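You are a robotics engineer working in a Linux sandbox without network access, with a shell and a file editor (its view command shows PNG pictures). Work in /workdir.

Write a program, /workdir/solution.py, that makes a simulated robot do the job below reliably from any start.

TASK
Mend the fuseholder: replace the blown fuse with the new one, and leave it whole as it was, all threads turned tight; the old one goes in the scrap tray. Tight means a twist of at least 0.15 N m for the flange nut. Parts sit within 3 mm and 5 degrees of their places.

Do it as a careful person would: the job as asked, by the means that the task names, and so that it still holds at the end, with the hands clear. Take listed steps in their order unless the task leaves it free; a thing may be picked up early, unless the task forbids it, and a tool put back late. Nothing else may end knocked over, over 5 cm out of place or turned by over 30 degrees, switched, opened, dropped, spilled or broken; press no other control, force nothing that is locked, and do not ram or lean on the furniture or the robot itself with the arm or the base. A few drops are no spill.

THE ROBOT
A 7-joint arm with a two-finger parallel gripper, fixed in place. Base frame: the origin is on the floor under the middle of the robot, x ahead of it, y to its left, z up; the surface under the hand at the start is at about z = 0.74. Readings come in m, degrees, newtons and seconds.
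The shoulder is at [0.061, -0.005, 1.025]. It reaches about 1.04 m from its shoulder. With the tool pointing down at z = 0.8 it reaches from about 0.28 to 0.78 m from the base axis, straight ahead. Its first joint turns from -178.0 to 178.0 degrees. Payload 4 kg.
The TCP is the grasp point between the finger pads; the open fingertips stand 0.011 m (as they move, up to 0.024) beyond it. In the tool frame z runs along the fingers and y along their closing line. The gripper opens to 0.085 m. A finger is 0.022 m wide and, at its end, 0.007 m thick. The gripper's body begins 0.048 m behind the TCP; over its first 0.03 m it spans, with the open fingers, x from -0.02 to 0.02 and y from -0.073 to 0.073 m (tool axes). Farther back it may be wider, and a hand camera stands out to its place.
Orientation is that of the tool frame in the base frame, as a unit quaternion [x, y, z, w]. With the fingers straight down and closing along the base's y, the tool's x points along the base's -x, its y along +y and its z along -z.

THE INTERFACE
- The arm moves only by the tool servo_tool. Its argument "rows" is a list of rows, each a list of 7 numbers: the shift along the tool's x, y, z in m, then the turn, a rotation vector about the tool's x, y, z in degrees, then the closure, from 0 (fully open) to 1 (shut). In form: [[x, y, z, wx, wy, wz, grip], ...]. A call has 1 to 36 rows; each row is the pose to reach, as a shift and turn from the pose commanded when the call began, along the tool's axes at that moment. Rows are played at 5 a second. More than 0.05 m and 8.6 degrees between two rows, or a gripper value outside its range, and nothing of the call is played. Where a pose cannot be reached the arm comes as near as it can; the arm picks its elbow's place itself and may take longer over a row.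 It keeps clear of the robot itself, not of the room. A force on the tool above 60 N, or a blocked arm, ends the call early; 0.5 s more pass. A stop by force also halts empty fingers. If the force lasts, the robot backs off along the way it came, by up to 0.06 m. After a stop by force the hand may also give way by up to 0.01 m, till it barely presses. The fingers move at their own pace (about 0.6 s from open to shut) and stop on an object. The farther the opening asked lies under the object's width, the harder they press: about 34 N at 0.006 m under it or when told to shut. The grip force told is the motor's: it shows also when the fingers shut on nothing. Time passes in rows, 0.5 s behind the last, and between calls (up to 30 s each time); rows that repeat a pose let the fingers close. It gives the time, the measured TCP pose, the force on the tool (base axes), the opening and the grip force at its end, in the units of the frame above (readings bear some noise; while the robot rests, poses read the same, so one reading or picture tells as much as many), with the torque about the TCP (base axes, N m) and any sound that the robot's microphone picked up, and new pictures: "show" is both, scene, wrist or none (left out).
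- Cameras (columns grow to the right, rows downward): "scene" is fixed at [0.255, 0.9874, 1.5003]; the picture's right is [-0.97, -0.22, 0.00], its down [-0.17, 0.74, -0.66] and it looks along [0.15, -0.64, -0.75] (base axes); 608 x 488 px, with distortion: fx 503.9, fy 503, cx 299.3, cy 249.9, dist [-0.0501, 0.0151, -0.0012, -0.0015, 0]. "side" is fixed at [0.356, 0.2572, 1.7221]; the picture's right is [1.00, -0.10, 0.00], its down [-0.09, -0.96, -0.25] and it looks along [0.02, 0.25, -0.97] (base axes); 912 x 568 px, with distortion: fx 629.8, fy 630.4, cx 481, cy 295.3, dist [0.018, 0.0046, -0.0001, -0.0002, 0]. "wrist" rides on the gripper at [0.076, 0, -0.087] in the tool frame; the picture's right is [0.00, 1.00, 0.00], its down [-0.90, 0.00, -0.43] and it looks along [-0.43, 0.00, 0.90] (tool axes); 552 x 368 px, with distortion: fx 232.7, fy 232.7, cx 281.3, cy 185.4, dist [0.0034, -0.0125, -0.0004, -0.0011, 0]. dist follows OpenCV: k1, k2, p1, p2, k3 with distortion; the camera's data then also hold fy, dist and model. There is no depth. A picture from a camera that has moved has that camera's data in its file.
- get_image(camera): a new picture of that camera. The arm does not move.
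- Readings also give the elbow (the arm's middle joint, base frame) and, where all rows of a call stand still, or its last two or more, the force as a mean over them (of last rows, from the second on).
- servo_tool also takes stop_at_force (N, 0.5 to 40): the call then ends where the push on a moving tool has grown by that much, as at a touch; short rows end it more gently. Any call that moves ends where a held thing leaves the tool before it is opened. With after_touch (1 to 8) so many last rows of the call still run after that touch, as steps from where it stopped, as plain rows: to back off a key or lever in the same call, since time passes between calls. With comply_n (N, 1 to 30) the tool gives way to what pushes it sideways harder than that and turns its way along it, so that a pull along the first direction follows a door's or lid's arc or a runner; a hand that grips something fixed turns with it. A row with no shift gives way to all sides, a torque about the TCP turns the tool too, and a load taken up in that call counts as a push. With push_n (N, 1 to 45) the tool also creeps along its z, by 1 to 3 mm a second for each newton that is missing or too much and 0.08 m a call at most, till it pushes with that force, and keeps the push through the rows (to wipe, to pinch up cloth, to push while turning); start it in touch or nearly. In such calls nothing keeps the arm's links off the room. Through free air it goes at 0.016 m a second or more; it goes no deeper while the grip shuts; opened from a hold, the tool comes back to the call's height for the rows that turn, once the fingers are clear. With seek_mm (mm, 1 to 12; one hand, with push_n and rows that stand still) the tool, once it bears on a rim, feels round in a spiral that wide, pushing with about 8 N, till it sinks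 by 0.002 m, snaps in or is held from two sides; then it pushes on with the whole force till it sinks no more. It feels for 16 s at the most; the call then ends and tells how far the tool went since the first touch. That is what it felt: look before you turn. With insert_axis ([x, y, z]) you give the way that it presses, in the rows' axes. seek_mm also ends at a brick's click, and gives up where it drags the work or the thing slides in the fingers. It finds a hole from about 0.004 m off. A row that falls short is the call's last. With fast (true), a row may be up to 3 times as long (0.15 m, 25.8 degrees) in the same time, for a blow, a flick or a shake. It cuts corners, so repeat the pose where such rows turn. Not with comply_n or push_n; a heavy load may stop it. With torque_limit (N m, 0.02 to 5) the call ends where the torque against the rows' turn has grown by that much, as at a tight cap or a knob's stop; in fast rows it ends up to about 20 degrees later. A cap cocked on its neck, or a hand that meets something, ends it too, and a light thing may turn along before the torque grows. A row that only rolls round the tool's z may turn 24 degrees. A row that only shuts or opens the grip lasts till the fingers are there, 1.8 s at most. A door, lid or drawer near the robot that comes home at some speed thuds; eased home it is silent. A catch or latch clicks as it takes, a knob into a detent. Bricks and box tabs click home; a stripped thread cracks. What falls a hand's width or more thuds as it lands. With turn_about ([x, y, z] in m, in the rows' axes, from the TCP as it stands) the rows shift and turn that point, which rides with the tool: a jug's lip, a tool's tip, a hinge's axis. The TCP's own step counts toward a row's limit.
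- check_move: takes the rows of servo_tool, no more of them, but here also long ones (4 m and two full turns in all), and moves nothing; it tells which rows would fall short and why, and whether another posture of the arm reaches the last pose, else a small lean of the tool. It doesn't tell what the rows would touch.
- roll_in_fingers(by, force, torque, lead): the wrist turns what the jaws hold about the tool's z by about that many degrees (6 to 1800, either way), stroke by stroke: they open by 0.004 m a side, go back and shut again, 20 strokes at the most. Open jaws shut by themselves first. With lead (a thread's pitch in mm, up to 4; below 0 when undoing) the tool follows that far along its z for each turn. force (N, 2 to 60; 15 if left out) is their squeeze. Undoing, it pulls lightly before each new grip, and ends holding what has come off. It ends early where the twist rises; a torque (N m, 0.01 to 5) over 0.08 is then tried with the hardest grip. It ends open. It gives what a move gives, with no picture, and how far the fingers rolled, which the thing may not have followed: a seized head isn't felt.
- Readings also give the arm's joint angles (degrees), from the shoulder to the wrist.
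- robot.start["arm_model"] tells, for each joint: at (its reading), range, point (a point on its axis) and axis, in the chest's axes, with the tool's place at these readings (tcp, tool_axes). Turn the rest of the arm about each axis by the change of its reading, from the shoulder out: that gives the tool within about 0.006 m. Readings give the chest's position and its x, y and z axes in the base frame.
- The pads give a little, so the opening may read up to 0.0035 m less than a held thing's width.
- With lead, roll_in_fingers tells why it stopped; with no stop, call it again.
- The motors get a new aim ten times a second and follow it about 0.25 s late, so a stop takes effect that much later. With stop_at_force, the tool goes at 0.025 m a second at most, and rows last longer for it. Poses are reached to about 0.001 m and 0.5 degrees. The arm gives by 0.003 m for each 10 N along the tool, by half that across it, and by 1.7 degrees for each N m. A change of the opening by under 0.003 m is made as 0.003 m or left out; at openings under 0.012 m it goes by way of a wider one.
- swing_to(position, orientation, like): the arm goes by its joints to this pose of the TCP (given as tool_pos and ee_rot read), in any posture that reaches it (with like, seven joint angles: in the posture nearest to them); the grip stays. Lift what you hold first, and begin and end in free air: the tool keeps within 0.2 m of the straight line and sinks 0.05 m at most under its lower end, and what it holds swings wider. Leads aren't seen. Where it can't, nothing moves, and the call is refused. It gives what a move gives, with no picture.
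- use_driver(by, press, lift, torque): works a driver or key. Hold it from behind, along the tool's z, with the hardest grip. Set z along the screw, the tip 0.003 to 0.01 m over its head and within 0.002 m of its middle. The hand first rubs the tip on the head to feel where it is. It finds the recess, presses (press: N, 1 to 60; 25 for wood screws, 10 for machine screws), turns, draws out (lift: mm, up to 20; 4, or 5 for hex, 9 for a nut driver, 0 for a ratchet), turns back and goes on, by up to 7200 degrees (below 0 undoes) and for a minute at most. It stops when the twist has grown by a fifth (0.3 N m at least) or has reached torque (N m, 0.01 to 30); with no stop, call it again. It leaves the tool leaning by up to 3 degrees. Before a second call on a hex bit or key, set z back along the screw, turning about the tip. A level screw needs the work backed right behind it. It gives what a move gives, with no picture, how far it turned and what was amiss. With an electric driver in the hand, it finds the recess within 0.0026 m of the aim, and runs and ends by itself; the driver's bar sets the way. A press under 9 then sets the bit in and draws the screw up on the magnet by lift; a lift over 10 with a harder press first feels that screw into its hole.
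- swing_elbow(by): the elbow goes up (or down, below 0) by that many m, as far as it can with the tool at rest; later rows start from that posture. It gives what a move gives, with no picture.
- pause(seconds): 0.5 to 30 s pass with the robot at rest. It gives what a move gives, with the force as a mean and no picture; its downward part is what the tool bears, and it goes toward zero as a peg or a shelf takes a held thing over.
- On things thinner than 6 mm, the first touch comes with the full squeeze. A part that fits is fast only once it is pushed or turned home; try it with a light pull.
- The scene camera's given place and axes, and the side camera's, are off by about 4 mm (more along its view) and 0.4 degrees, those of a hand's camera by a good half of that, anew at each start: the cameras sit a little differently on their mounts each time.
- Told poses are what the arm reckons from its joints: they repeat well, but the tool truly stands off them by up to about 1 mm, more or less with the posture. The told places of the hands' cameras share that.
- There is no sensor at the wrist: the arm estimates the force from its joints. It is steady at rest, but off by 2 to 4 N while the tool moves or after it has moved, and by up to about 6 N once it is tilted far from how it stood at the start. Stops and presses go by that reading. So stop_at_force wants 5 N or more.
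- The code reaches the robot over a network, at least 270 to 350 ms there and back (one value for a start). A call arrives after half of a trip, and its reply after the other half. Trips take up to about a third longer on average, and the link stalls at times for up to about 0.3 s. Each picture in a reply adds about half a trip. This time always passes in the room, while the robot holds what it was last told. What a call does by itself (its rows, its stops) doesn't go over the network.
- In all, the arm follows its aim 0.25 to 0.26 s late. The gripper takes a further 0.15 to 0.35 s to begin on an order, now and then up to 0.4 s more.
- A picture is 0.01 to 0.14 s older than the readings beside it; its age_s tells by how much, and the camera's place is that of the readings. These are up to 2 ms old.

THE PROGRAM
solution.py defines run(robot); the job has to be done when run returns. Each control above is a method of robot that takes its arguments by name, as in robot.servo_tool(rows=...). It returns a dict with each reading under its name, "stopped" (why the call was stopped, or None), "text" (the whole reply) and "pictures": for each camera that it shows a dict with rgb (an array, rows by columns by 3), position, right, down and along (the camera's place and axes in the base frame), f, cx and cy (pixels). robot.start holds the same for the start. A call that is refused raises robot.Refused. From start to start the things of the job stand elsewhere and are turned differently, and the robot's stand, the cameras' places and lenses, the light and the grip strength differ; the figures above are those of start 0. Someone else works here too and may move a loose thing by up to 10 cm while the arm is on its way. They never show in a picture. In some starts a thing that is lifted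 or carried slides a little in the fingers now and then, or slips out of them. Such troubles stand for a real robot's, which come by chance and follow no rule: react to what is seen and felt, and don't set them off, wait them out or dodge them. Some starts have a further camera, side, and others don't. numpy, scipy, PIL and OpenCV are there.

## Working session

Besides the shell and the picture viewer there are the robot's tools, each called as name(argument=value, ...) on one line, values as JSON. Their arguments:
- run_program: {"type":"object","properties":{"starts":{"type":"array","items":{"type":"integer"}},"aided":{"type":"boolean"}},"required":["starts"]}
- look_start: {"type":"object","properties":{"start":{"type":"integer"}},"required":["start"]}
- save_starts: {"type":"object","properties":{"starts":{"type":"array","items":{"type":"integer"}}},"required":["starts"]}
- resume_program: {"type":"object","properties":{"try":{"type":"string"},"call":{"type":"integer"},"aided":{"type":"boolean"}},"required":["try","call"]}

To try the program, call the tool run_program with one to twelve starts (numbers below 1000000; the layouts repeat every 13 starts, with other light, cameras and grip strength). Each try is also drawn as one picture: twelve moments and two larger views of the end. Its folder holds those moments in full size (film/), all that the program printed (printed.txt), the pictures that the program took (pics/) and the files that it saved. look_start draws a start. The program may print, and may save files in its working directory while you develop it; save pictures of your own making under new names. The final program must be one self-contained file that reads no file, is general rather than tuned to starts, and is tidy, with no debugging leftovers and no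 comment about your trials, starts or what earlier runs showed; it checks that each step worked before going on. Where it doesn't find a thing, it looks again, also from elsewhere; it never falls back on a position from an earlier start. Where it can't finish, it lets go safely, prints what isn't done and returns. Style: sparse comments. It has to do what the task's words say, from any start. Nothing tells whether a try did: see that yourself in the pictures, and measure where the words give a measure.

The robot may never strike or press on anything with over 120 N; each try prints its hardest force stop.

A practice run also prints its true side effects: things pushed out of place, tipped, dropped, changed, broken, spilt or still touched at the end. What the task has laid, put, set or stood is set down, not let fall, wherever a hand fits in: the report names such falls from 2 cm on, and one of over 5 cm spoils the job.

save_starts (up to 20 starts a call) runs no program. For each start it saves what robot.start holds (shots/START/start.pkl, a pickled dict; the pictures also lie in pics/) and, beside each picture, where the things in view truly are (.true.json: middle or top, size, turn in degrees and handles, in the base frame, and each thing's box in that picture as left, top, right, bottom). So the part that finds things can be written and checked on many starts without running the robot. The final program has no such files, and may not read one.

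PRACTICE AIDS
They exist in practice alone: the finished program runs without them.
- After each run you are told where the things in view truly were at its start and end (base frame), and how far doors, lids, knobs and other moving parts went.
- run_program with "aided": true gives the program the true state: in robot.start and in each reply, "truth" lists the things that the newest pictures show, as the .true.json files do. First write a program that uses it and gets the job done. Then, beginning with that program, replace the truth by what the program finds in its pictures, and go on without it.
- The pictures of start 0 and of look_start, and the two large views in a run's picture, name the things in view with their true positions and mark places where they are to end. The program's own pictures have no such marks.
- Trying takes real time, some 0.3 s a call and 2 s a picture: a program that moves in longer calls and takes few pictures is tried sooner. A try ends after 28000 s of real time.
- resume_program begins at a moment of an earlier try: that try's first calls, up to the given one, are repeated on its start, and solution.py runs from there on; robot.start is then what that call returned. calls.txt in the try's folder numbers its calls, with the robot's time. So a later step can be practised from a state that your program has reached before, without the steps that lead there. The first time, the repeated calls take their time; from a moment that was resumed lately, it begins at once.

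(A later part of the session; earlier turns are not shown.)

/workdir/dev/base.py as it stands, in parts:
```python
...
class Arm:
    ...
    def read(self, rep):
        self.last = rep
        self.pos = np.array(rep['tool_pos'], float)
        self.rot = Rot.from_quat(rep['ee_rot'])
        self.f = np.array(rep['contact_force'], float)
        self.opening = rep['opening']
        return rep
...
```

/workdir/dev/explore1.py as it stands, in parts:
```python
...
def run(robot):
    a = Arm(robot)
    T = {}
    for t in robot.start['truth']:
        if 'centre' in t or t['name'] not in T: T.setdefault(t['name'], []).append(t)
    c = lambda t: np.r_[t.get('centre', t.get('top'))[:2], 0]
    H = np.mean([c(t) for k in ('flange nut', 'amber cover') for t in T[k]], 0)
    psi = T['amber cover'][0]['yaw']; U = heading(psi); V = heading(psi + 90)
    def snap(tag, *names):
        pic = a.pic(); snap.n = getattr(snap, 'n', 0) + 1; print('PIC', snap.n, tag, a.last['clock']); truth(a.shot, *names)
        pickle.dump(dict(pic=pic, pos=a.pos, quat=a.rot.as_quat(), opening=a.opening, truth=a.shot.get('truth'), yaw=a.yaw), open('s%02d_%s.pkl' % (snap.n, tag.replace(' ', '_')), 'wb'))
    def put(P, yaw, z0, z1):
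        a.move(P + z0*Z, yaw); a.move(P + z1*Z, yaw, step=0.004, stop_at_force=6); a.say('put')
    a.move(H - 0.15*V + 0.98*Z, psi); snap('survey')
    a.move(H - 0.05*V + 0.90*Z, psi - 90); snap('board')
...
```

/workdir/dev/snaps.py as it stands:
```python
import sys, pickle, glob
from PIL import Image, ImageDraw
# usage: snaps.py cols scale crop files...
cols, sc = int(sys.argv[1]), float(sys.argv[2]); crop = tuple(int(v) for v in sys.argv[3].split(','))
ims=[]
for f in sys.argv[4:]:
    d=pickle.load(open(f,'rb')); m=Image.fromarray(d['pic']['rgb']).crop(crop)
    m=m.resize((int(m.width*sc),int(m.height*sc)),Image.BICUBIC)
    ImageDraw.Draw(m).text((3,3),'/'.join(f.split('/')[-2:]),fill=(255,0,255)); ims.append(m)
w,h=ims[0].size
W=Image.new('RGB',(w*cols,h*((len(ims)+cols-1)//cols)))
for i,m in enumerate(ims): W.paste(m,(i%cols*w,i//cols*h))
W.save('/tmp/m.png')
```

```bash
cd /workdir
python - <<'E'
import pickle,json,numpy as np
s=pickle.load(open('shots/12/start.pkl','rb'))
print(json.dumps(s['arm_model'])); w=s['pictures']['wrist']; print({k:v for k,v in w.items() if k!='rgb'})
E
python dev/snaps.py 4 3 200,20,360,260 runs/016_start12/s{12,16,17,22,24,25,26,27}*.pkl
```

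```text
{"at": [67.7, 19.34, -1.27, 87.58, 0.45, 73.06, 110.96], "range": [[-175.0, 175.0], [-126.0, 126.0], [-175.0, 175.0], [2.0, 145.0], [-175.0, 175.0], [-117.0, 117.0], [-175.0, 175.0]], "point": [[0.06, 0.0, -0.1284], [0.065, -0.002, 0.0], [0.0973, 0.06, 0.1985], [0.1178, 0.1268, 0.3971], [0.1832, 0.3153, 0.3365], [0.2193, 0.41, 0.3057], [0.2192, 0.4101, 0.1382]], "axis": [[0.0, 0.0, 1.0], [-0.9252, 0.3794, 0.0], [-0.1256, -0.3064, -0.9436], [-0.933, 0.3599, 0.0074], [-0.3423, -0.8934, 0.2909], [-0.9338, 0.3578, -0.0002], [-0.0004, -0.0004, 1.0]], "slides": [false, false, false, false, false, false, false], "tcp": [0.2192, 0.4102, -0.0038], "tool_axes": [[-1.0, 0.0001, -0.0004], [0.0001, 1.0, 0.0004], [0.0004, 0.0004, -1.0]]}
{'position': array([0.1424, 0.4101, 1.1079]), 'right': array([-2.e-04,  1.e+00, -9.e-04]), 'down': array([9.023e-01, 6.000e-04, 4.310e-01]), 'along': array([ 4.310e-01, -6.000e-04, -9.023e-01]), 'f': 232.7, 'cx': 281.3, 'cy': 185.4, 'fy': 232.7, 'dist': array([ 0.0034, -0.0125, -0.0004, -0.0011,  0.    ]), 'model': 'radial', 'age_s': 0.031}
```

View /tmp/m.png

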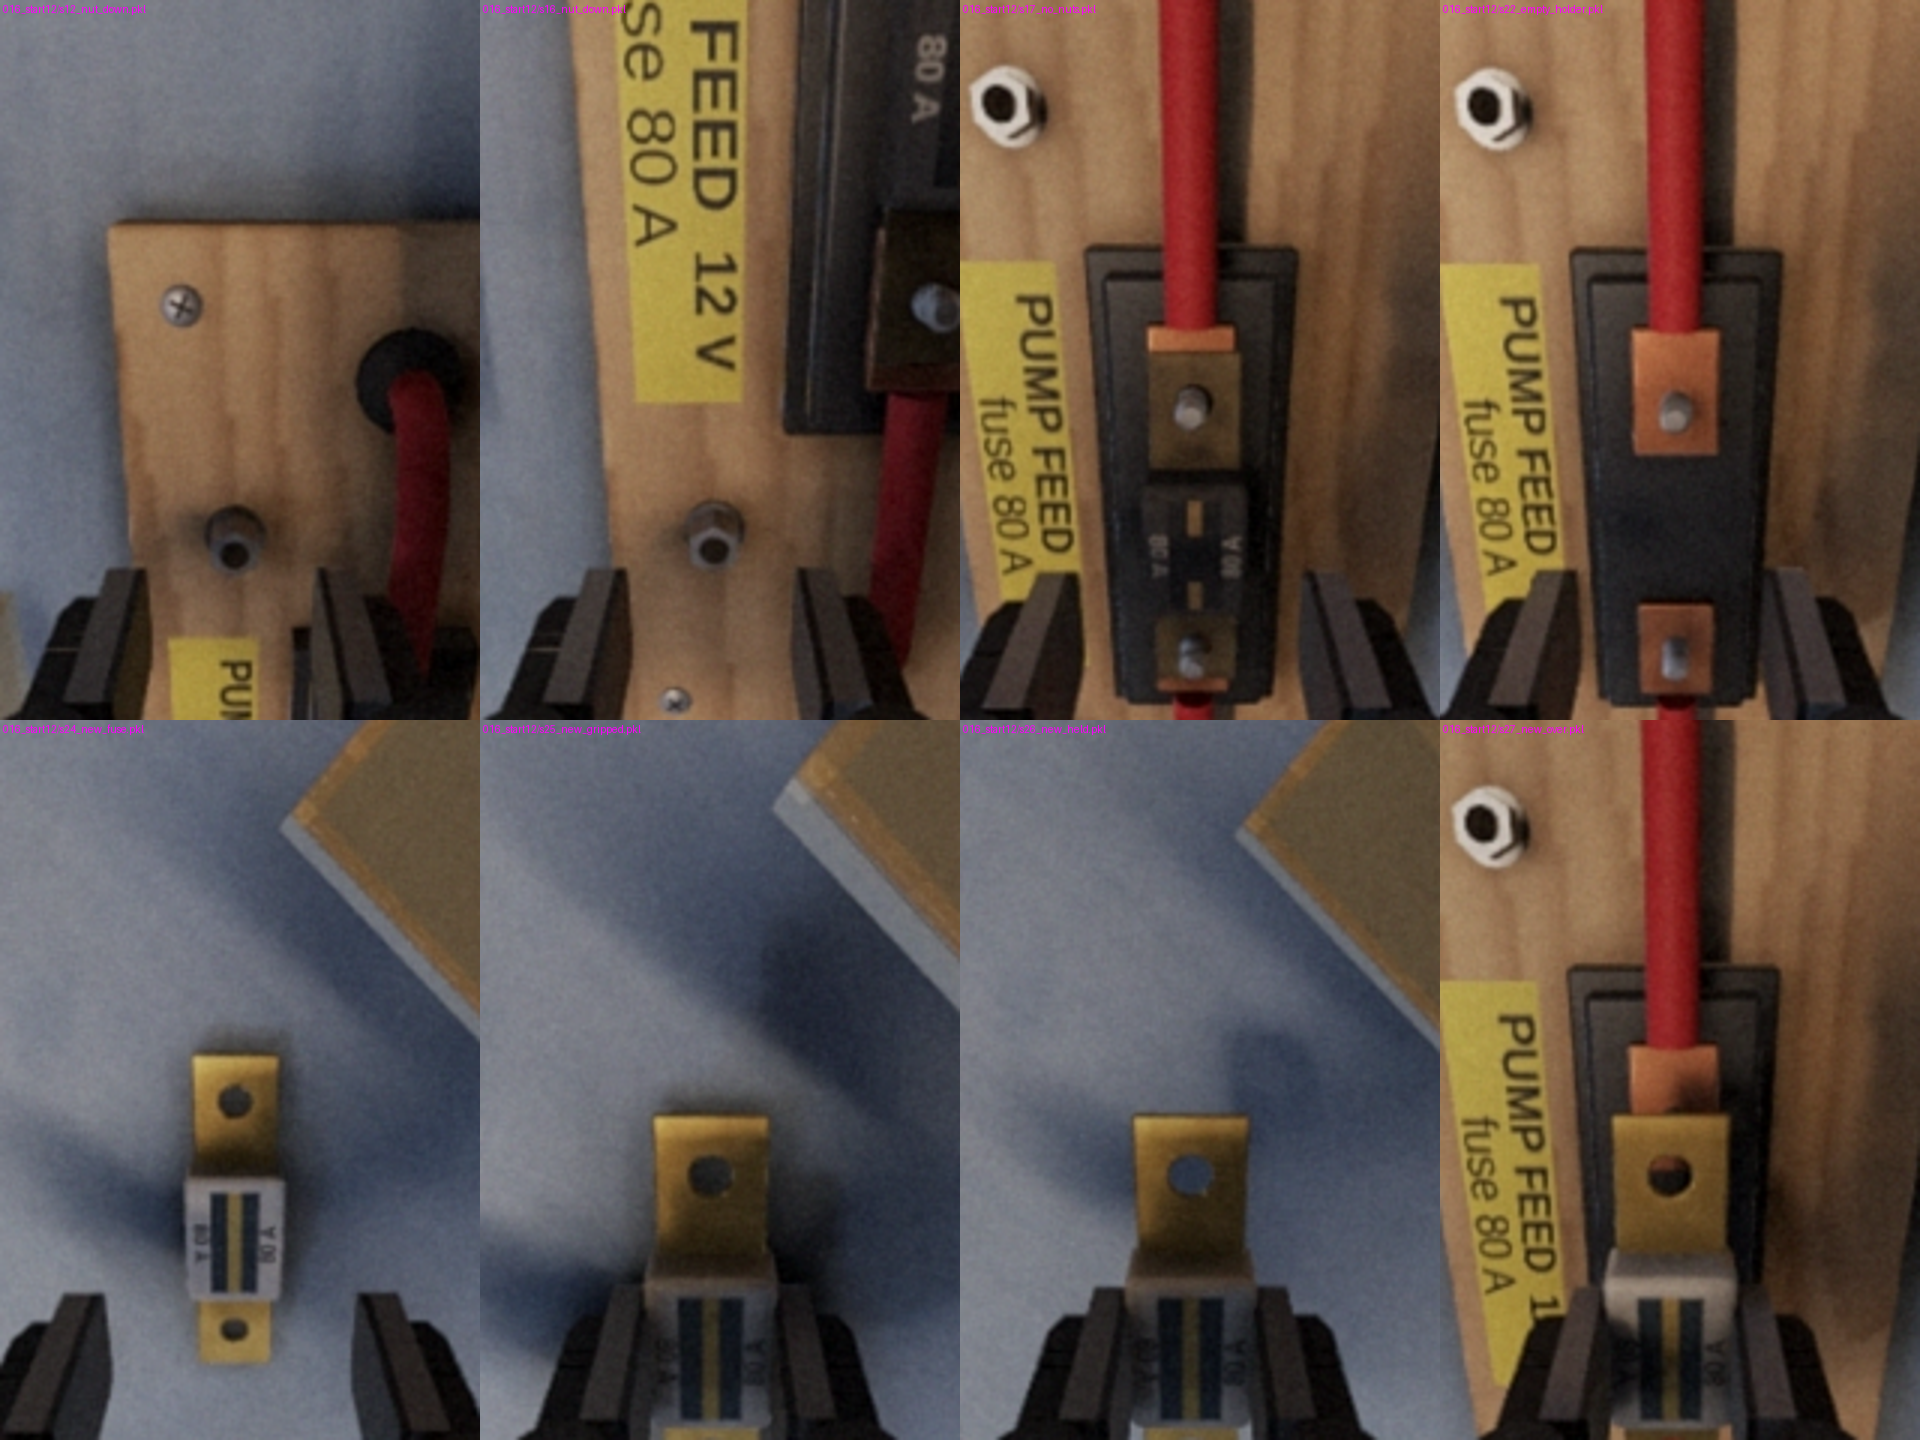

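```bash
mkdir -p /workdir/src && cd /workdir && cat > src/a_vision.py <<'E'
import cv2
import numpy as np
from scipy.optimize import least_squares
from scipy.spatial.transform import Rotation as Rot

MM = 0.001
Z = np.array([0.0, 0.0, 1.0])

# Colour weightings, each higher on a part than beside it.
WARM = (1.0, 0.0, -1.0)
YELLOW = (-1.0, 2.0, -1.0)
RED = (1.0, -1.0, 0.0)
DARK = (-0.4, -0.3, -0.1)
GREY = (-1.3, 0.0, 1.5)


def heading(deg):
    return np.array([np.cos(np.radians(deg)), np.sin(np.radians(deg)), 0.0])


def azimuth(p):
    return float(np.degrees(np.arctan2(p[1], p[0])))


def wrap(angle, period=360.0):
    return (angle + period / 2) % period - period / 2


def box(u, v, length, width, top, bottom, tone, sides='nsew', step=2.0, trim=2.0):
    """Outline points of a block, in mm: u, v, outward normal, top, bottom, colour weighting."""
    rows = []
    for side in sides:
        n = np.array({'n': (0, 1), 's': (0, -1), 'e': (1, 0), 'w': (-1, 0)}[side])
        half = (length if n[1] else width) / 2 - trim
        for t in np.linspace(-half, half, int(2 * half / step) + 1):
            rows.append((u + n[0] * length / 2 + abs(n[1]) * t, v + n[1] * width / 2 + abs(n[0]) * t, *n, top, bottom, *tone))
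    return np.array(rows)


def ring(u, v, radius, top, bottom, tone, count=16):
    """Outline points of a disc, or of a hole where the radius is negative."""
    normals = [heading(a)[:2] for a in np.arange(count) * 360 / count]
    return np.array([(u + radius * n[0], v + radius * n[1], *n, top, bottom, *tone) for n in normals])


class Pose:
    """Place of a thing: the middle of its foot, and yaw, pitch and roll in degrees."""

    def __init__(self, p, yaw, pitch=0.0, roll=0.0):
        self.p, self.yaw, self.pitch, self.roll = np.array(p, float), float(yaw), float(pitch), float(roll)
        self.axes = Rot.from_euler('ZYX', [yaw, pitch, roll], degrees=True).as_matrix()

    def at(self, u=0.0, v=0.0, w=0.0):
        return self.p + self.axes @ (u, v, w) * MM

    def local(self, p):
        return (p - self.p) @ self.axes / MM

    def vector(self):
        return np.r_[self.p / MM, self.yaw, self.pitch, self.roll]


class View:
    def __init__(self, picture, mount=None, hidden=None):
        self.picture = picture
        self.rgb = picture['rgb'].astype(np.float32)
        self.axes = np.array([picture['right'], picture['down'], picture['along']], float)
        self.eye = np.array(picture['position'], float)
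        self.mount = np.zeros(6) if mount is None else mount
        self.clear = np.ones(self.rgb.shape[:2], np.float32) if hidden is None else np.float32(~hidden)

    def project(self, points, mount=None):
        mount = self.mount if mount is None else mount
        q = (points - self.eye) @ self.axes.T
        q = q + np.cross(np.radians(mount[3:]), q) + mount[:3] * MM
        depth = np.maximum(q[..., 2], 1e-3)
        x, y = np.clip(q[..., 0] / depth, -1.5, 1.5), np.clip(q[..., 1] / depth, -1.2, 1.2)
        cam = self.picture
        k1, k2, p1, p2, k3 = cam.get('dist', np.zeros(5))
        r = x * x + y * y
        gain = 1 + r * (k1 + r * (k2 + r * k3))
        col = cam['f'] * (x * gain + 2 * p1 * x * y + p2 * (r + 2 * x * x)) + cam['cx']
        row = cam.get('fy', cam['f']) * (y * gain + p1 * (r + 2 * y * y) + 2 * p2 * x * y) + cam['cy']
        return np.stack([col, row], -1)

    def sample(self, image, pixels):
        flat = pixels.reshape(len(pixels), -1, 2).astype(np.float32)
        return cv2.remap(image, flat, None, cv2.INTER_LINEAR).reshape(pixels.shape[:-1] + image.shape[2:])

    def edges(self, model, pose, reach):
        """Model points, the picture's edge nearest to each, its normal, and how many points were in sight."""
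        normal = np.c_[model[:, 2:4], np.zeros(len(model))]
        local = np.c_[model[:, :2], model[:, 4]]
        wall_shows = np.sum((pose.local(self.eye) - local) * normal, 1) > 0
        local[wall_shows, 2] = model[wall_shows, 5]
        at, out, along = (self.project(pose.p + (local + d) @ pose.axes.T * MM) for d in (0, normal, np.cross(Z, normal)))
        along = (along - at) / (np.linalg.norm(along - at, axis=1, keepdims=True) + 1e-9)
        across = along[:, ::-1] * (1, -1)
        across *= np.sign(np.sum((out - at) * across, 1))[:, None]
        steps = np.arange(-reach - 1.5, reach + 1.6, 0.5)
        grid = (at[:, None, None] + steps[:, None, None] * across[:, None, None]
                + np.array([-1.0, 0.0, 1.0])[:, None] * along[:, None, None])
        in_sight = self.sample(self.clear, grid).min((1, 2)) > 0.99
        colours = self.sample(self.rgb, grid).mean(2)
        tone = np.einsum('nsc,nc->ns', colours, model[:, 6:]) / (colours.mean((1, 2))[:, None] + 20)
        fall = tone[:, :-4] - tone[:, 4:]
        best = 1 + np.argmax(fall[:, 1:-1], 1)
        before, peak, after = (fall[np.arange(len(best)), best + k] for k in (-1, 0, 1))
        shift = steps[best + 2] + 0.25 * (after - before) / np.maximum(2 * peak - before - after, 1e-6)
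        good = in_sight & (peak > 0.07) & (peak >= before) & (peak >= after)
        return local[good], (at + shift[:, None] * across)[good], across[good], int(in_sight.sum())


def fit(sights, pose, slack, reaches=(8, 4, 2, 2), mount=None):
    """Fits outlines (view, model) to their pictures; slack is the doubt in mm and degrees.

    A given mount is fitted too, in place. Returns the pose and the share of the outline that agrees.
    """
    start = pose.vector()
    prior = np.r_[start, np.zeros(0 if mount is None else 6)]
    spread = np.r_[slack, [] if mount is None else [2.0] * 3 + [0.25] * 3]
    x = np.r_[start, [] if mount is None else mount]

    def misses(x):
        guess = Pose(x[:3] * MM, *x[3:6])
        return np.concatenate([
            np.sum((view.project(guess.p + local @ guess.axes.T * MM, None if mount is None else x[6:]) - seen) * across, 1)
            for (view, _), (local, seen, across, _) in zip(sights, found)])

    for reach in reaches:
        found = [view.edges(model, pose, reach) for view, model in sights]
        for scale in (reach, reach / 2, reach / 4):
            weight = 1 / np.sqrt(1 + (misses(x) / scale) ** 2)
            x = least_squares(lambda x: np.r_[weight * misses(x), (x - prior) / spread], x, method='lm', max_nfev=40).x
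        pose = Pose(x[:3] * MM, *x[3:6])
        if mount is not None:
            mount[:] = x[6:]
    return pose, np.sum(np.abs(misses(x)) < 1.0) / max(sum(f[3] for f in found), len(sights[0][1]) / 4)


def hand_shadow(picture, tcp, rot, opening):
    """Pixels that the hand itself may cover."""
    view = View(picture)
    hidden = np.zeros(view.rgb.shape[:2], np.uint8)
    gap = max(opening / MM / 2 - 1.5, 0)
    blocks = [[(x, y, z) for x in (-20, 20) for y in (-80, 80) for z in (-75, -42)]]
    for side in (-1, 1):
        blocks.append([(x, side * y, z) for x in (-13, 13) for y, z in ((gap, 27), (gap + 12, 27), (gap, -50), (gap + 30, -5))])
        blocks.append([(x, side * y, z) for x in (-22, 22) for y, z in ((gap, -10), (gap + 30, -5), (gap, -60), (95, -45), (95, -70))])
    for corners in blocks:
        pixels = view.project(tcp + rot.apply(corners) * MM)
        cv2.fillConvexPoly(hidden, cv2.convexHull(np.int32(np.round(pixels))), 1)
    return hidden > 0
E
cat > dev/h.py <<'E'
import sys,pickle,glob,json,os
sys.path.insert(0,'/workdir/src')
from a_vision import *
np.set_printoptions(precision=2,suppress=True,linewidth=200)
def load(f,mount=None):
    d=pickle.load(open(f,'rb'))
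    v=View(d['pic'],mount,hand_shadow(d['pic'],d['pos'],Rot.from_quat(d['quat']),d['opening'])); v.d=d; v.name=os.path.basename(f); return v
def draw(v,model=None,pose=None,sc=2,reach=2):
    im=v.rgb.copy(); im[v.clear<.5]=im[v.clear<.5]*.7+(0,50,0); im=cv2.resize(np.uint8(im),None,fx=sc,fy=sc,interpolation=cv2.INTER_CUBIC)
    if model is not None:
        l,s,a,n=v.edges(model,pose,reach); q=v.project(pose.p+l@pose.axes.T*MM)
        for p0,p1,aa in zip(q,s,a):
            e=abs((p0-p1)@aa); cv2.circle(im,tuple(np.int32((p0+.5)*sc*16-8)),12,(0,255,0) if e<.5 else (0,200,255) if e<1 else (255,0,255),-1,cv2.LINE_AA,4)
    return im
def mont(ims,cols,out='/tmp/m.png'):
    h=max(i.shape[0] for i in ims);w=max(i.shape[1] for i in ims);W=np.zeros((h*((len(ims)+cols-1)//cols),w*cols,3),np.uint8)
    for k,i in enumerate(ims): W[k//cols*h:k//cols*h+i.shape[0],k%cols*w:k%cols*w+i.shape[1]]=i
    cv2.imwrite(out,W[...,::-1])
E
cat > /tmp/t.py <<'E'
sys_=__import__('sys');sys_.path.insert(0,'/workdir/dev')
from h import *
R={0:((.435,.463),-45),5:((.585,.0697),-90),12:((.61,.43),-45)}
parts=dict(board=box(0,0,296,118,0,-15,WARM,step=5),label=box(0,-40,110,24,0,0,YELLOW,step=3),base=box(0,0,117,43,10,0,DARK),grom=np.vstack([ring(s*120,0,11,2,0,DARK) for s in (-1,1)]))
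ims=[]
for st,(H,psi) in R.items():
    m=np.zeros(6); vs=[load(f,m) for f in sorted(glob.glob(f'runs/016_start{st}/s*.pkl'))]
    t=[t for v in vs[:4] for t in v.d['truth'] if t['name'] in('flange nut','amber cover')]; H=np.mean([x['centre'][:2] for x in t],0)
    pose=Pose([*H,.755],psi)
    on=np.vstack([parts['board'],parts['label']]); off=np.vstack([on,parts['base']])
    S=[(vs[i-1],on) for i in (1,2,3,4)]+[(vs[i-1],off) for i in (7,8,9,10,12,13,14,16,17,22)]
    pose,q=fit(S,pose,(10,10,.01,5,.01,.01),(10,6,4,3),mount=m)
    print(st,H*1000,pose.vector(),m,q)
    for k in ('board','label','base'):
      for side,n in dict(n=(0,1),s=(0,-1),e=(1,0),w=(-1,0)).items():
        M=parts[k]; M=M[(M[:,2]==n[0])&(M[:,3]==n[1])]; o=''
        for v,mm in S:
            l,s,a,c=v.edges(M,pose,5)
            if len(l)<5 or (k=='base' and mm is on): o+='      '; continue
            p0=v.project(pose.p+l@pose.axes.T*MM);p1=v.project(pose.p+(l+(*n,0))@pose.axes.T*MM)
            o+='%5.1f%s'%(np.median(np.sum((s-p0)*a,1)/np.sum((p1-p0)*a,1)),'b' if l[0,2]!=M[0,4] else ' ')
        print('  %-6s'%k,side,o)
    if st==5: ims=[draw(v,mm,pose,1.2,4) for v,mm in S[:9]]
mont(ims,3)
E
python /tmp/t.py
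```

```text
0 [435. 463.] [435.43 461.39 755.   -45.16   0.     0.  ] [-0.79  0.7  -1.02 -0.13 -0.01 -0.23] 0.7496488764044944
  board  n   0.1   0.4   0.1   0.3  -0.9   0.1   0.4   0.1  -0.6   0.5   0.0  -0.4   0.0   0.4 
  board  s  -1.4b  0.3   0.3   0.1   0.8b -0.0  -0.4   0.1   0.5  -0.7   0.1   0.3   0.0  -0.3 
  board  e         0.6        -0.6                                            -0.1             
  board  w         0.4   1.0                     1.0   0.7   0.9b                              
  label  n  -1.3  -4.6  -1.2  -1.3  -2.0  -1.5  -1.7  -1.3  -1.8  -1.3  -1.4  -1.7  -1.6  -1.3 
  label  s   0.0  -0.2  -0.3  -0.2   0.4  -0.1        -0.4        -0.4  -0.4  -0.2  -0.0  -0.3 
  label  e  -0.1  -0.2  -0.9  -0.3                                      -0.2   0.1             
  label  w   0.3   0.0   1.0   0.1  -0.3   0.0   0.2  -0.3   0.6  -0.3  -0.4        -0.2  -0.1 
  base   n                           1.1   0.7  -1.1b  0.1        -0.6b  0.1  -0.2   0.3   0.7 
  base   s                           0.6b  0.2  -0.2  -0.3b -0.1b -0.4  -0.3b -0.0b  0.4   0.1 
  base   e                                 0.9                     0.1         0.1   1.8   1.7 
  base   w                          -0.6b  0.2b  0.4b -0.1b       -0.0  -0.1        -0.2b -0.2b
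5 [585.    69.67] [585.4   68.28 755.   -90.04  -0.     0.  ] [ 2.99 -0.39  0.5  -0.14 -0.32 -0.06] 0.7609603340292276
  board  n   0.1   0.2   0.1   0.2  -0.4   0.2   0.4  -0.1  -0.3   0.1  -0.2  -0.3   0.0   0.2 
  board  s  -0.6b  0.2   0.2   0.2   0.3b -0.1  -0.8   0.0   0.4  -0.7   0.1   0.2  -0.0  -0.2 
  board  e         0.7        -0.2                                            -0.2             
  board  w         0.2  -0.6                     0.7   0.6   0.8b                              
  label  n  -1.2  -4.5  -1.1  -1.3  -1.6  -1.5  -1.4  -1.3  -1.6  -1.4  -1.4  -1.6  -1.6  -1.4 
  label  s   0.0   0.2  -0.4  -0.2  -0.1  -0.1        -0.5  -0.0  -0.4  -0.5  -0.3  -0.1  -0.2 
  label  e   0.2  -0.4  -0.7  -0.1                                      -0.4  -0.2             
  label  w  -0.0   0.0   0.1  -0.3  -0.1  -0.5   0.1  -0.2   0.1  -0.2  -0.4        -0.5   0.2 
  base   n                           1.7   0.4  -0.6b  0.3         2.9b -0.0  -0.0   0.2   0.4 
  base   s                           0.2b  0.2  -0.4  -0.5b -0.5b -0.1  -0.4b -0.6b  0.2   0.1 
  base   e                                 1.6                                -0.0   1.7   1.4 
  base   w                          -0.6b -0.5b  0.4b  0.1b        0.1  -0.1        -0.4b  0.0b
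12 [611.67 427.67] [610.69 427.11 755.   -44.97  -0.     0.  ] [-0.97 -0.18 -3.51 -0.06 -0.49 -0.12] 0.7617415152553993
  board  n   0.1   0.2   0.2   0.1  -0.7   0.3   0.3  -0.1  -0.5   0.3  -0.0  -0.2   0.2   0.1 
  board  s  -1.4b  0.4   0.1   0.2   0.6b -0.2  -0.7   0.4   0.5  -0.6   0.2   0.4  -0.2  -0.1 
  board  e         0.6        -0.3                                             0.1             
  board  w         0.6  -0.3                     1.1   1.0   1.1b                              
  label  n  -1.5  -4.8  -1.0  -1.5  -1.9  -1.3  -1.5  -1.5  -1.6  -1.4  -1.5  -1.8  -1.4  -1.6 
  label  s  -0.0   0.2  -0.5  -0.1   0.3  -0.4        -0.1        -0.2  -0.3  -0.1  -0.3  -0.2 
  label  e  -0.4  -0.5  -0.6  -0.3                                      -0.3   0.3             
  label  w   0.3   0.3  -0.4   0.0   0.1   0.0   0.5  -0.1   0.8  -0.2  -0.3         0.1  -0.2 
  base   n                           1.2   0.3  -1.2b  0.1         2.7b  0.0  -0.1   0.3   0.2 
  base   s                           0.5b -0.0  -0.2  -0.4b -0.4b -0.2  -0.4b -0.3b  0.0   0.2 
  base   e                                 1.1                     0.0         0.5   1.2   1.6 
  base   w                          -0.5b -0.2b  0.6b  0.1b        0.0  -0.1         0.2b -0.2b
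```

View /tmp/m.png

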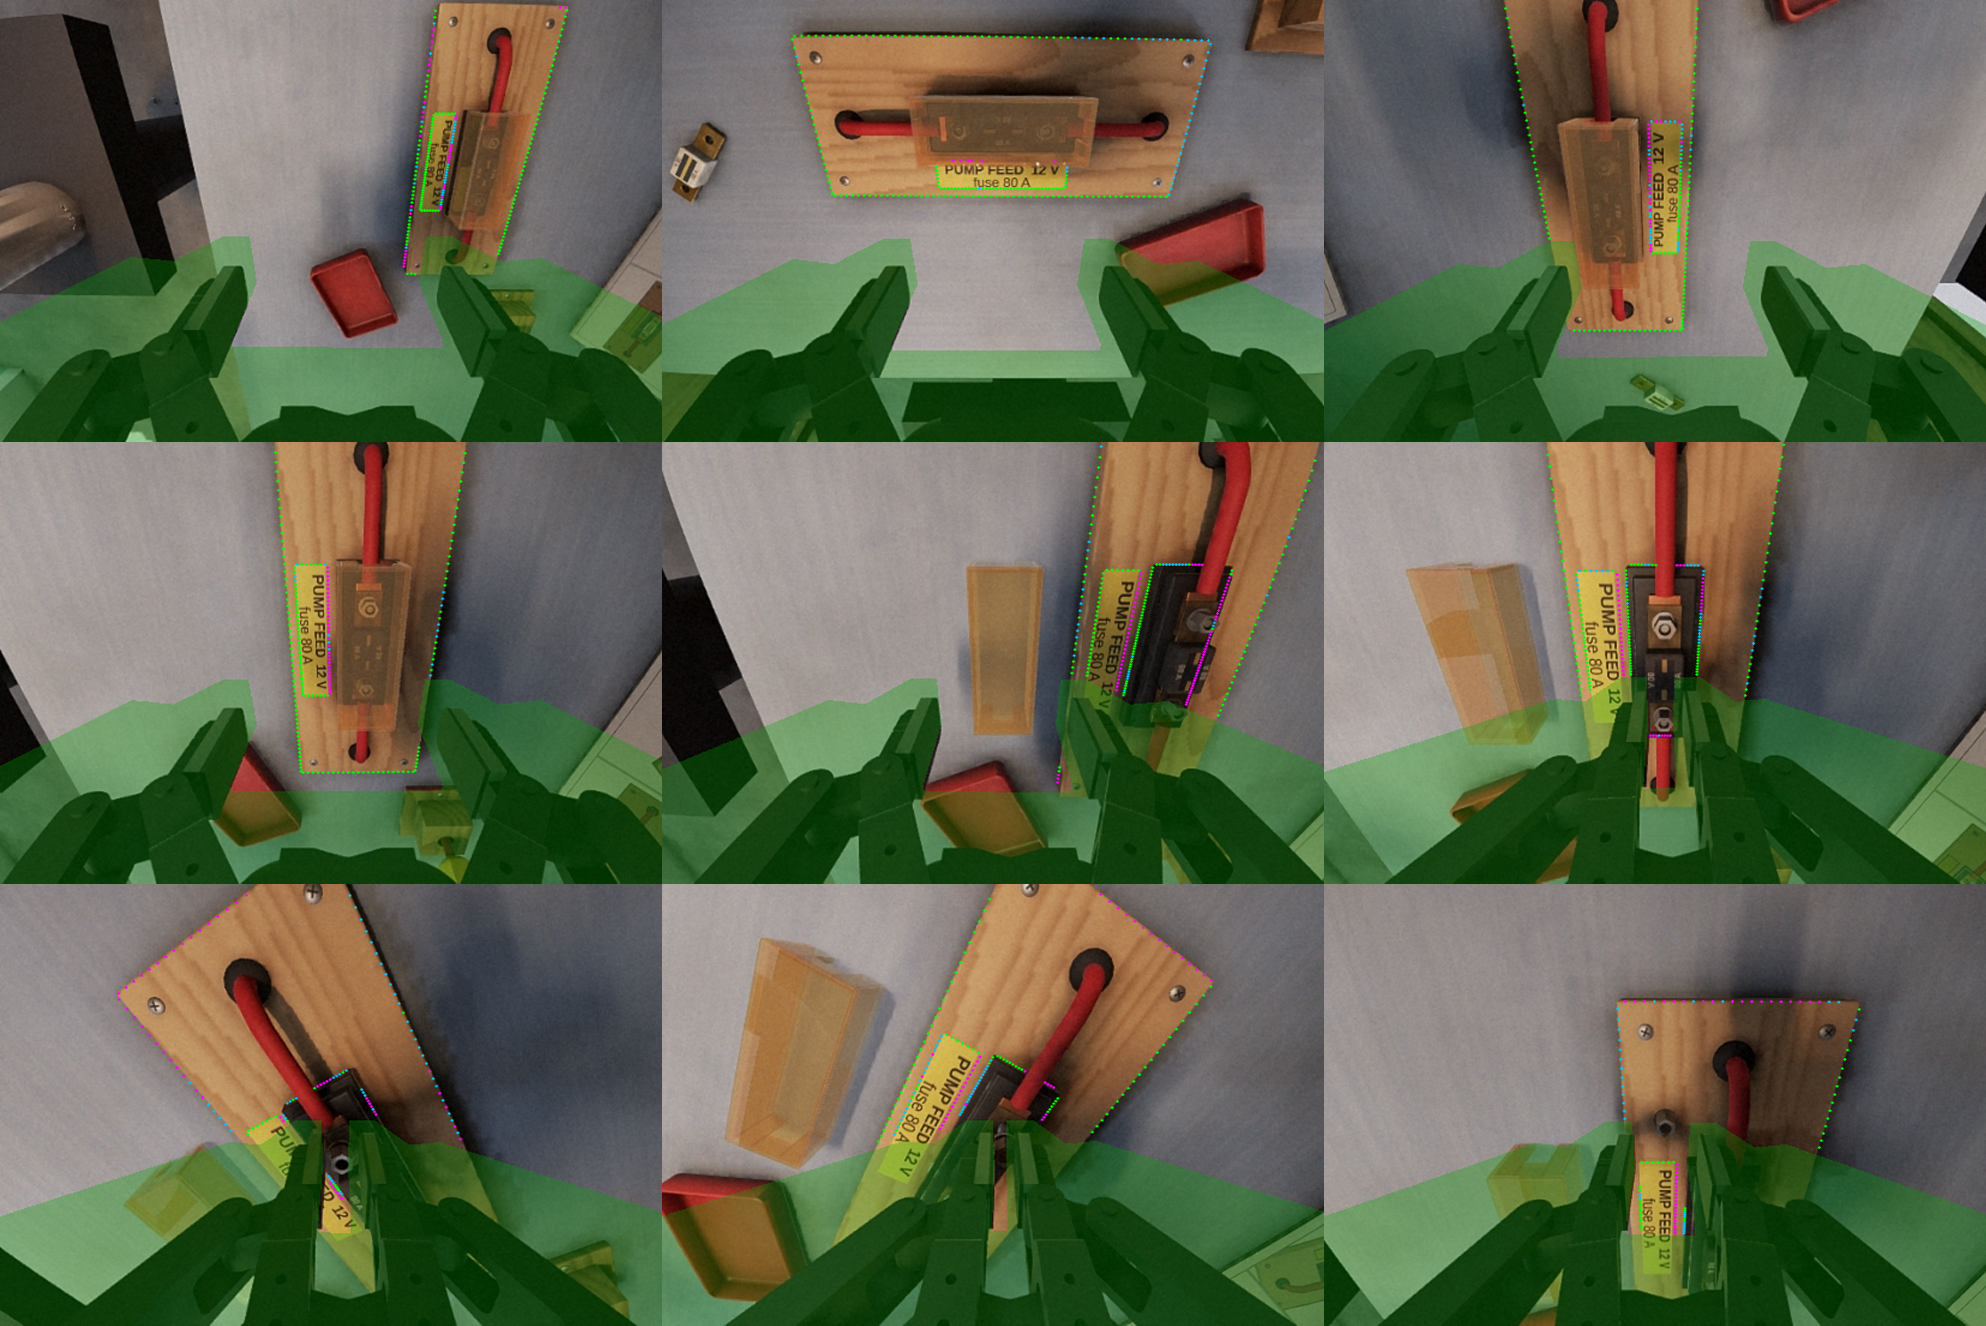

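```bash
cd /workdir && python - <<'E'
s=open('src/a_vision.py').read()
a=s.index("    gap = max(opening / MM / 2 - 1.5, 0)"); b=s.index("    for corners in blocks:")
s=s[:a]+'''    gap, tip = max(opening / MM / 2 - 1, 0), 26 - 11 * (opening / 0.085) ** 2
    blocks = [[(x, y, z) for x in (-20, 20) for y in (-60, 60) for z in (-75, -46)]]
    for side in (-1, 1):
        for half, outline in ((12, ((gap, tip), (gap + 10, tip), (gap, -35), (gap + 20, -10))),
                              (14, ((gap + 4, tip - 40), (gap + 22, tip - 40), (gap, -55), (70, -50), (70, -70)))):
            blocks.append([(x, side * y, z) for x in (-half, half) for y, z in outline])
'''+s[b:]
s=s.replace("[2.0] * 3 + [0.25] * 3","[2.5] * 3 + [0.3] * 3")
open('src/a_vision.py','w').write(s)
E
cat > /tmp/t.py <<'E'
sys_=__import__('sys');sys_.path.insert(0,'/workdir/dev')
from h import *
R={0:((.435,.463),-45),5:((.585,.0697),-90),12:((.61,.43),-45)}
D=dict(bl=297,bw=118,lu=0,lv=-40.6,ll=110,lw=22,al=117,aw=43,at=10,gu=31,gl=24,gw=18,gz=20.5,f=0)
def parts(D):
    return dict(board=box(0,0,D['bl'],D['bw'],0,-15,WARM,step=5),label=box(D['lu'],D['lv'],D['ll'],D['lw'],0,0,YELLOW,step=3),base=box(0,0,D['al'],D['aw'],D['at'],0,DARK),
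      lug=np.vstack([box(s*D['gu'],0,D['gl'],D['gw'],D['gz'],D['gz'],WARM,'ns'+('w' if s>0 else 'e')) for s in (-1,1)]))
P=parts(D); data=[]
for st,(H,psi) in R.items():
    m=np.zeros(6); vs=[load(f,m) for f in sorted(glob.glob(f'runs/016_start{st}/s*.pkl'))]
    t=[t for v in vs[:4] for t in v.d['truth'] if t['name'] in('flange nut','amber cover')]; H=np.mean([x['centre'][:2] for x in t],0)
    pose=Pose([*H,.755],psi)
    on=np.vstack([P['board'],P['label']]); off=np.vstack([on,P['base']])
    S=[(vs[i-1],on) for i in (1,2,3,4)]+[(vs[i-1],off) for i in (7,8,9,10,12,13,14,16,17,22)]
    pose,q=fit(S,pose,(10,10,.01,5,.01,.01),(10,6,4,3),mount=m)
    obs=[]
    for v,mm in S:
        for k in ('board','label')+(('base',) if mm is off else ())+(('lug',) if '22' in v.name else ()):
            for n in ((0,1),(0,-1),(1,0),(-1,0)):
                M=P[k]; M=M[(M[:,2]==n[0])&(M[:,3]==n[1])]
                l,s,a,c=v.edges(M,pose,4)
                if len(l)<4: continue
                bot=l[0,2]!=M[0,4]
                if k=='board' and bot: continue
                if k=='base' and (n==(1,0) and '13' not in v.name and '16' not in v.name): continue
                obs.append((v,k,n,bot,l,s,a))
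    data.append((st,H,pose,m,obs))
keys=list(D)
def res(x,detail=False):
    d=dict(zip(keys,x[:len(keys)]-np.array(list(D.values())))); out=[]
    for j,(st,H,pose,m,obs) in enumerate(data):
        y=x[len(keys)+9*j:][:9]; p=Pose([y[0]*MM,y[1]*MM,.755],y[2])
        for v,k,n,bot,l,s,a in obs:
            l=l.copy(); n=np.array(n)
            if k=='board': l[:,:2]+=n*(d['bl'],d['bw'])/2
            if k=='label': l[:,:2]+=n*(d['ll'],d['lw'])/2+(d['lu'],d['lv'])
            if k=='base': l[:,:2]+=n*(d['al'],d['aw'])/2; l[:,2]+=0 if bot else d['at']
            if k=='lug': l[:,:2]+=n*(d['gl'],d['gw'])/2; l[:,2]+=d['gz']
            q=v.project(p.p+l@p.axes.T*MM,y[3:]); q=(q-(281.3,185.4))*(1+d['f']/100)+(281.3,185.4)
            r=np.sum((q-s)*a,1); out.append(r)
            if detail and abs(np.median(r))>.35: print(st,v.name,k,n,bot,len(r),'%.2f'%np.median(r))
        out.append(y[3:]/([2.5]*3+[.3]*3))
    out.append(np.array([d['gu'],d['gz']*3]))
    return np.concatenate(out)
x0=np.r_[list(D.values()),np.concatenate([np.r_[p.p[:2]/MM,p.yaw,m] for _,_,p,m,_ in data])]
r=least_squares(res,x0,loss='soft_l1',f_scale=.3); x=r.x
print({k:round(float(v),2) for k,v in zip(keys,x)}); print(np.median(abs(res(x,True))))
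for j,(st,H,*_) in enumerate(data): print(st,H*1000,x[len(keys)+9*j:][:9])
mont([draw(load(f),sc=1) for f in sorted(glob.glob('runs/016_start5/s*.pkl'))[3:21:2]],3)
E
python /tmp/t.py
```

```text
{'bl': 298.53, 'bw': 119.04, 'lu': 0.19, 'lv': -40.92, 'll': 110.19, 'lw': 22.44, 'al': 116.58, 'aw': 42.64, 'at': 11.9, 'gu': 31.0, 'gl': 23.88, 'gw': 17.52, 'gz': 21.63, 'f': -0.03}
0 s01_survey.pkl label [-1  0] False 7 -0.51
0 s02_board.pkl board [0 1] False 59 -0.39
0 s02_board.pkl label [0 1] False 35 3.08
0 s03_board.pkl label [1 0] False 7 0.82
0 s03_board.pkl label [-1  0] False 7 -0.89
0 s04_board.pkl board [1 0] False 23 0.65
0 s07_cover_down.pkl board [0 1] False 45 0.59
0 s07_cover_down.pkl base [0 1] False 57 -0.67
0 s07_cover_down.pkl base [-1  0] True 14 0.54
0 s08_open_holder.pkl base [0 1] False 34 -0.85
0 s08_open_holder.pkl base [ 0 -1] False 34 -0.54
0 s08_open_holder.pkl base [-1  0] True 15 -0.67
0 s09_short_done.pkl board [-1  0] False 16 -0.47
0 s09_short_done.pkl label [0 1] False 13 0.38
0 s09_short_done.pkl label [ 0 -1] False 10 -0.50
0 s09_short_done.pkl base [0 1] True 15 1.44
0 s09_short_done.pkl base [ 0 -1] False 17 0.55
0 s10_nut_held.pkl label [1 0] False 5 -0.37
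0 s10_nut_held.pkl label [-1  0] False 7 0.55
0 s10_nut_held.pkl base [0 1] False 8 0.40
0 s12_nut_down.pkl board [0 1] False 23 0.58
0 s12_nut_down.pkl board [ 0 -1] False 13 -0.36
0 s12_nut_down.pkl label [ 0 -1] False 16 -0.38
0 s13_short_done.pkl board [0 1] False 39 -0.53
0 s13_short_done.pkl board [ 0 -1] False 34 0.54
0 s13_short_done.pkl base [ 0 -1] False 40 0.86
0 s16_nut_down.pkl base [0 1] False 40 0.52
0 s17_no_nuts.pkl label [ 0 -1] False 24 -0.48
0 s17_no_nuts.pkl base [ 0 -1] False 33 -0.83
0 s22_empty_holder.pkl base [0 1] False 31 -1.27
5 s02_board.pkl board [1 0] False 23 -0.38
5 s02_board.pkl label [0 1] False 35 2.99
5 s03_board.pkl board [-1  0] False 23 0.94
5 s03_board.pkl label [1 0] False 7 0.71
5 s07_cover_down.pkl label [0 1] False 32 -0.59
5 s07_cover_down.pkl label [ 0 -1] False 27 0.50
5 s07_cover_down.pkl base [0 1] False 57 -1.30
5 s07_cover_down.pkl base [-1  0] True 15 0.47
5 s08_open_holder.pkl label [-1  0] False 7 0.54
5 s08_open_holder.pkl base [0 1] False 34 -0.56
5 s08_open_holder.pkl base [ 0 -1] False 34 -0.67
5 s09_short_done.pkl board [ 0 -1] False 25 0.44
5 s09_short_done.pkl label [-1  0] False 7 0.44
5 s09_short_done.pkl base [0 1] True 13 0.92
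5 s09_short_done.pkl base [ 0 -1] False 15 0.71
5 s12_nut_down.pkl label [-1  0] False 7 0.62
5 s12_nut_down.pkl base [ 0 -1] True 24 0.46
5 s13_short_done.pkl board [ 0 -1] False 36 0.38
5 s13_short_done.pkl label [0 1] False 27 0.46
5 s13_short_done.pkl base [0 1] True 22 0.81
5 s13_short_done.pkl base [1 0] False 5 1.09
5 s13_short_done.pkl base [-1  0] False 15 -0.43
5 s14_nut_held.pkl board [0 1] False 37 0.39
5 s14_nut_held.pkl base [0 1] False 42 0.51
5 s16_nut_down.pkl board [1 0] False 8 0.36
5 s16_nut_down.pkl label [ 0 -1] False 26 0.46
5 s16_nut_down.pkl base [ 0 -1] True 40 0.89
5 s17_no_nuts.pkl label [ 0 -1] False 23 -0.43
5 s17_no_nuts.pkl label [-1  0] False 7 0.54
5 s17_no_nuts.pkl base [ 0 -1] False 57 -0.55
5 s17_no_nuts.pkl base [-1  0] True 15 0.36
5 s22_empty_holder.pkl base [0 1] False 32 -0.58
5 s22_empty_holder.pkl base [ 0 -1] False 32 -0.41
5 s22_empty_holder.pkl lug [-1  0] False 8 -0.35
12 s01_survey.pkl board [1 0] False 7 0.52
12 s01_survey.pkl label [-1  0] False 7 -0.49
12 s02_board.pkl label [0 1] False 34 3.38
12 s02_board.pkl label [ 0 -1] False 36 -0.37
12 s02_board.pkl label [-1  0] False 7 -0.41
12 s03_board.pkl board [-1  0] False 23 0.70
12 s03_board.pkl label [0 1] False 36 -0.50
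12 s03_board.pkl label [1 0] False 7 0.44
12 s04_board.pkl label [1 0] False 7 0.46
12 s07_cover_down.pkl board [0 1] False 45 0.36
12 s07_cover_down.pkl board [1 0] False 4 0.46
12 s07_cover_down.pkl base [0 1] False 57 -0.80
12 s07_cover_down.pkl base [-1  0] True 15 0.51
12 s08_open_holder.pkl base [0 1] False 36 -0.56
12 s09_short_done.pkl board [ 0 -1] False 25 0.38
12 s09_short_done.pkl board [-1  0] False 15 -0.41
12 s09_short_done.pkl label [0 1] False 16 0.53
12 s09_short_done.pkl base [0 1] True 18 1.56
12 s09_short_done.pkl base [ 0 -1] False 20 0.66
12 s09_short_done.pkl base [-1  0] True 15 -0.57
12 s10_nut_held.pkl board [ 0 -1] False 45 -0.37
12 s10_nut_held.pkl board [-1  0] False 14 -0.39
12 s10_nut_held.pkl label [1 0] False 7 -0.43
12 s10_nut_held.pkl base [0 1] False 12 0.40
12 s12_nut_down.pkl board [0 1] False 24 0.46
12 s13_short_done.pkl label [0 1] False 29 0.35
12 s13_short_done.pkl label [ 0 -1] False 32 -0.46
12 s13_short_done.pkl base [0 1] True 20 1.06
12 s13_short_done.pkl base [ 0 -1] False 42 0.66
12 s14_nut_held.pkl base [0 1] False 41 0.42
12 s16_nut_down.pkl label [1 0] False 7 -0.79
12 s16_nut_down.pkl base [0 1] False 38 0.46
12 s16_nut_down.pkl base [1 0] False 15 -0.71
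12 s17_no_nuts.pkl base [0 1] False 57 -0.47
12 s17_no_nuts.pkl base [-1  0] True 15 -0.49
12 s22_empty_holder.pkl base [0 1] False 33 -0.35
12 s22_empty_holder.pkl base [ 0 -1] False 33 -0.45
0.24911360641866065
0 [435. 463.] [435.45 461.73 -45.14  -1.26   0.27   0.24  -0.19   0.09  -0.21]
5 [585.    69.67] [585.68  68.49 -90.05   2.46  -0.95   1.76  -0.24  -0.19  -0.03]
12 [611.67 427.67] [610.67 427.45 -44.96  -1.44  -0.61  -2.31  -0.11  -0.4   -0.09]
```

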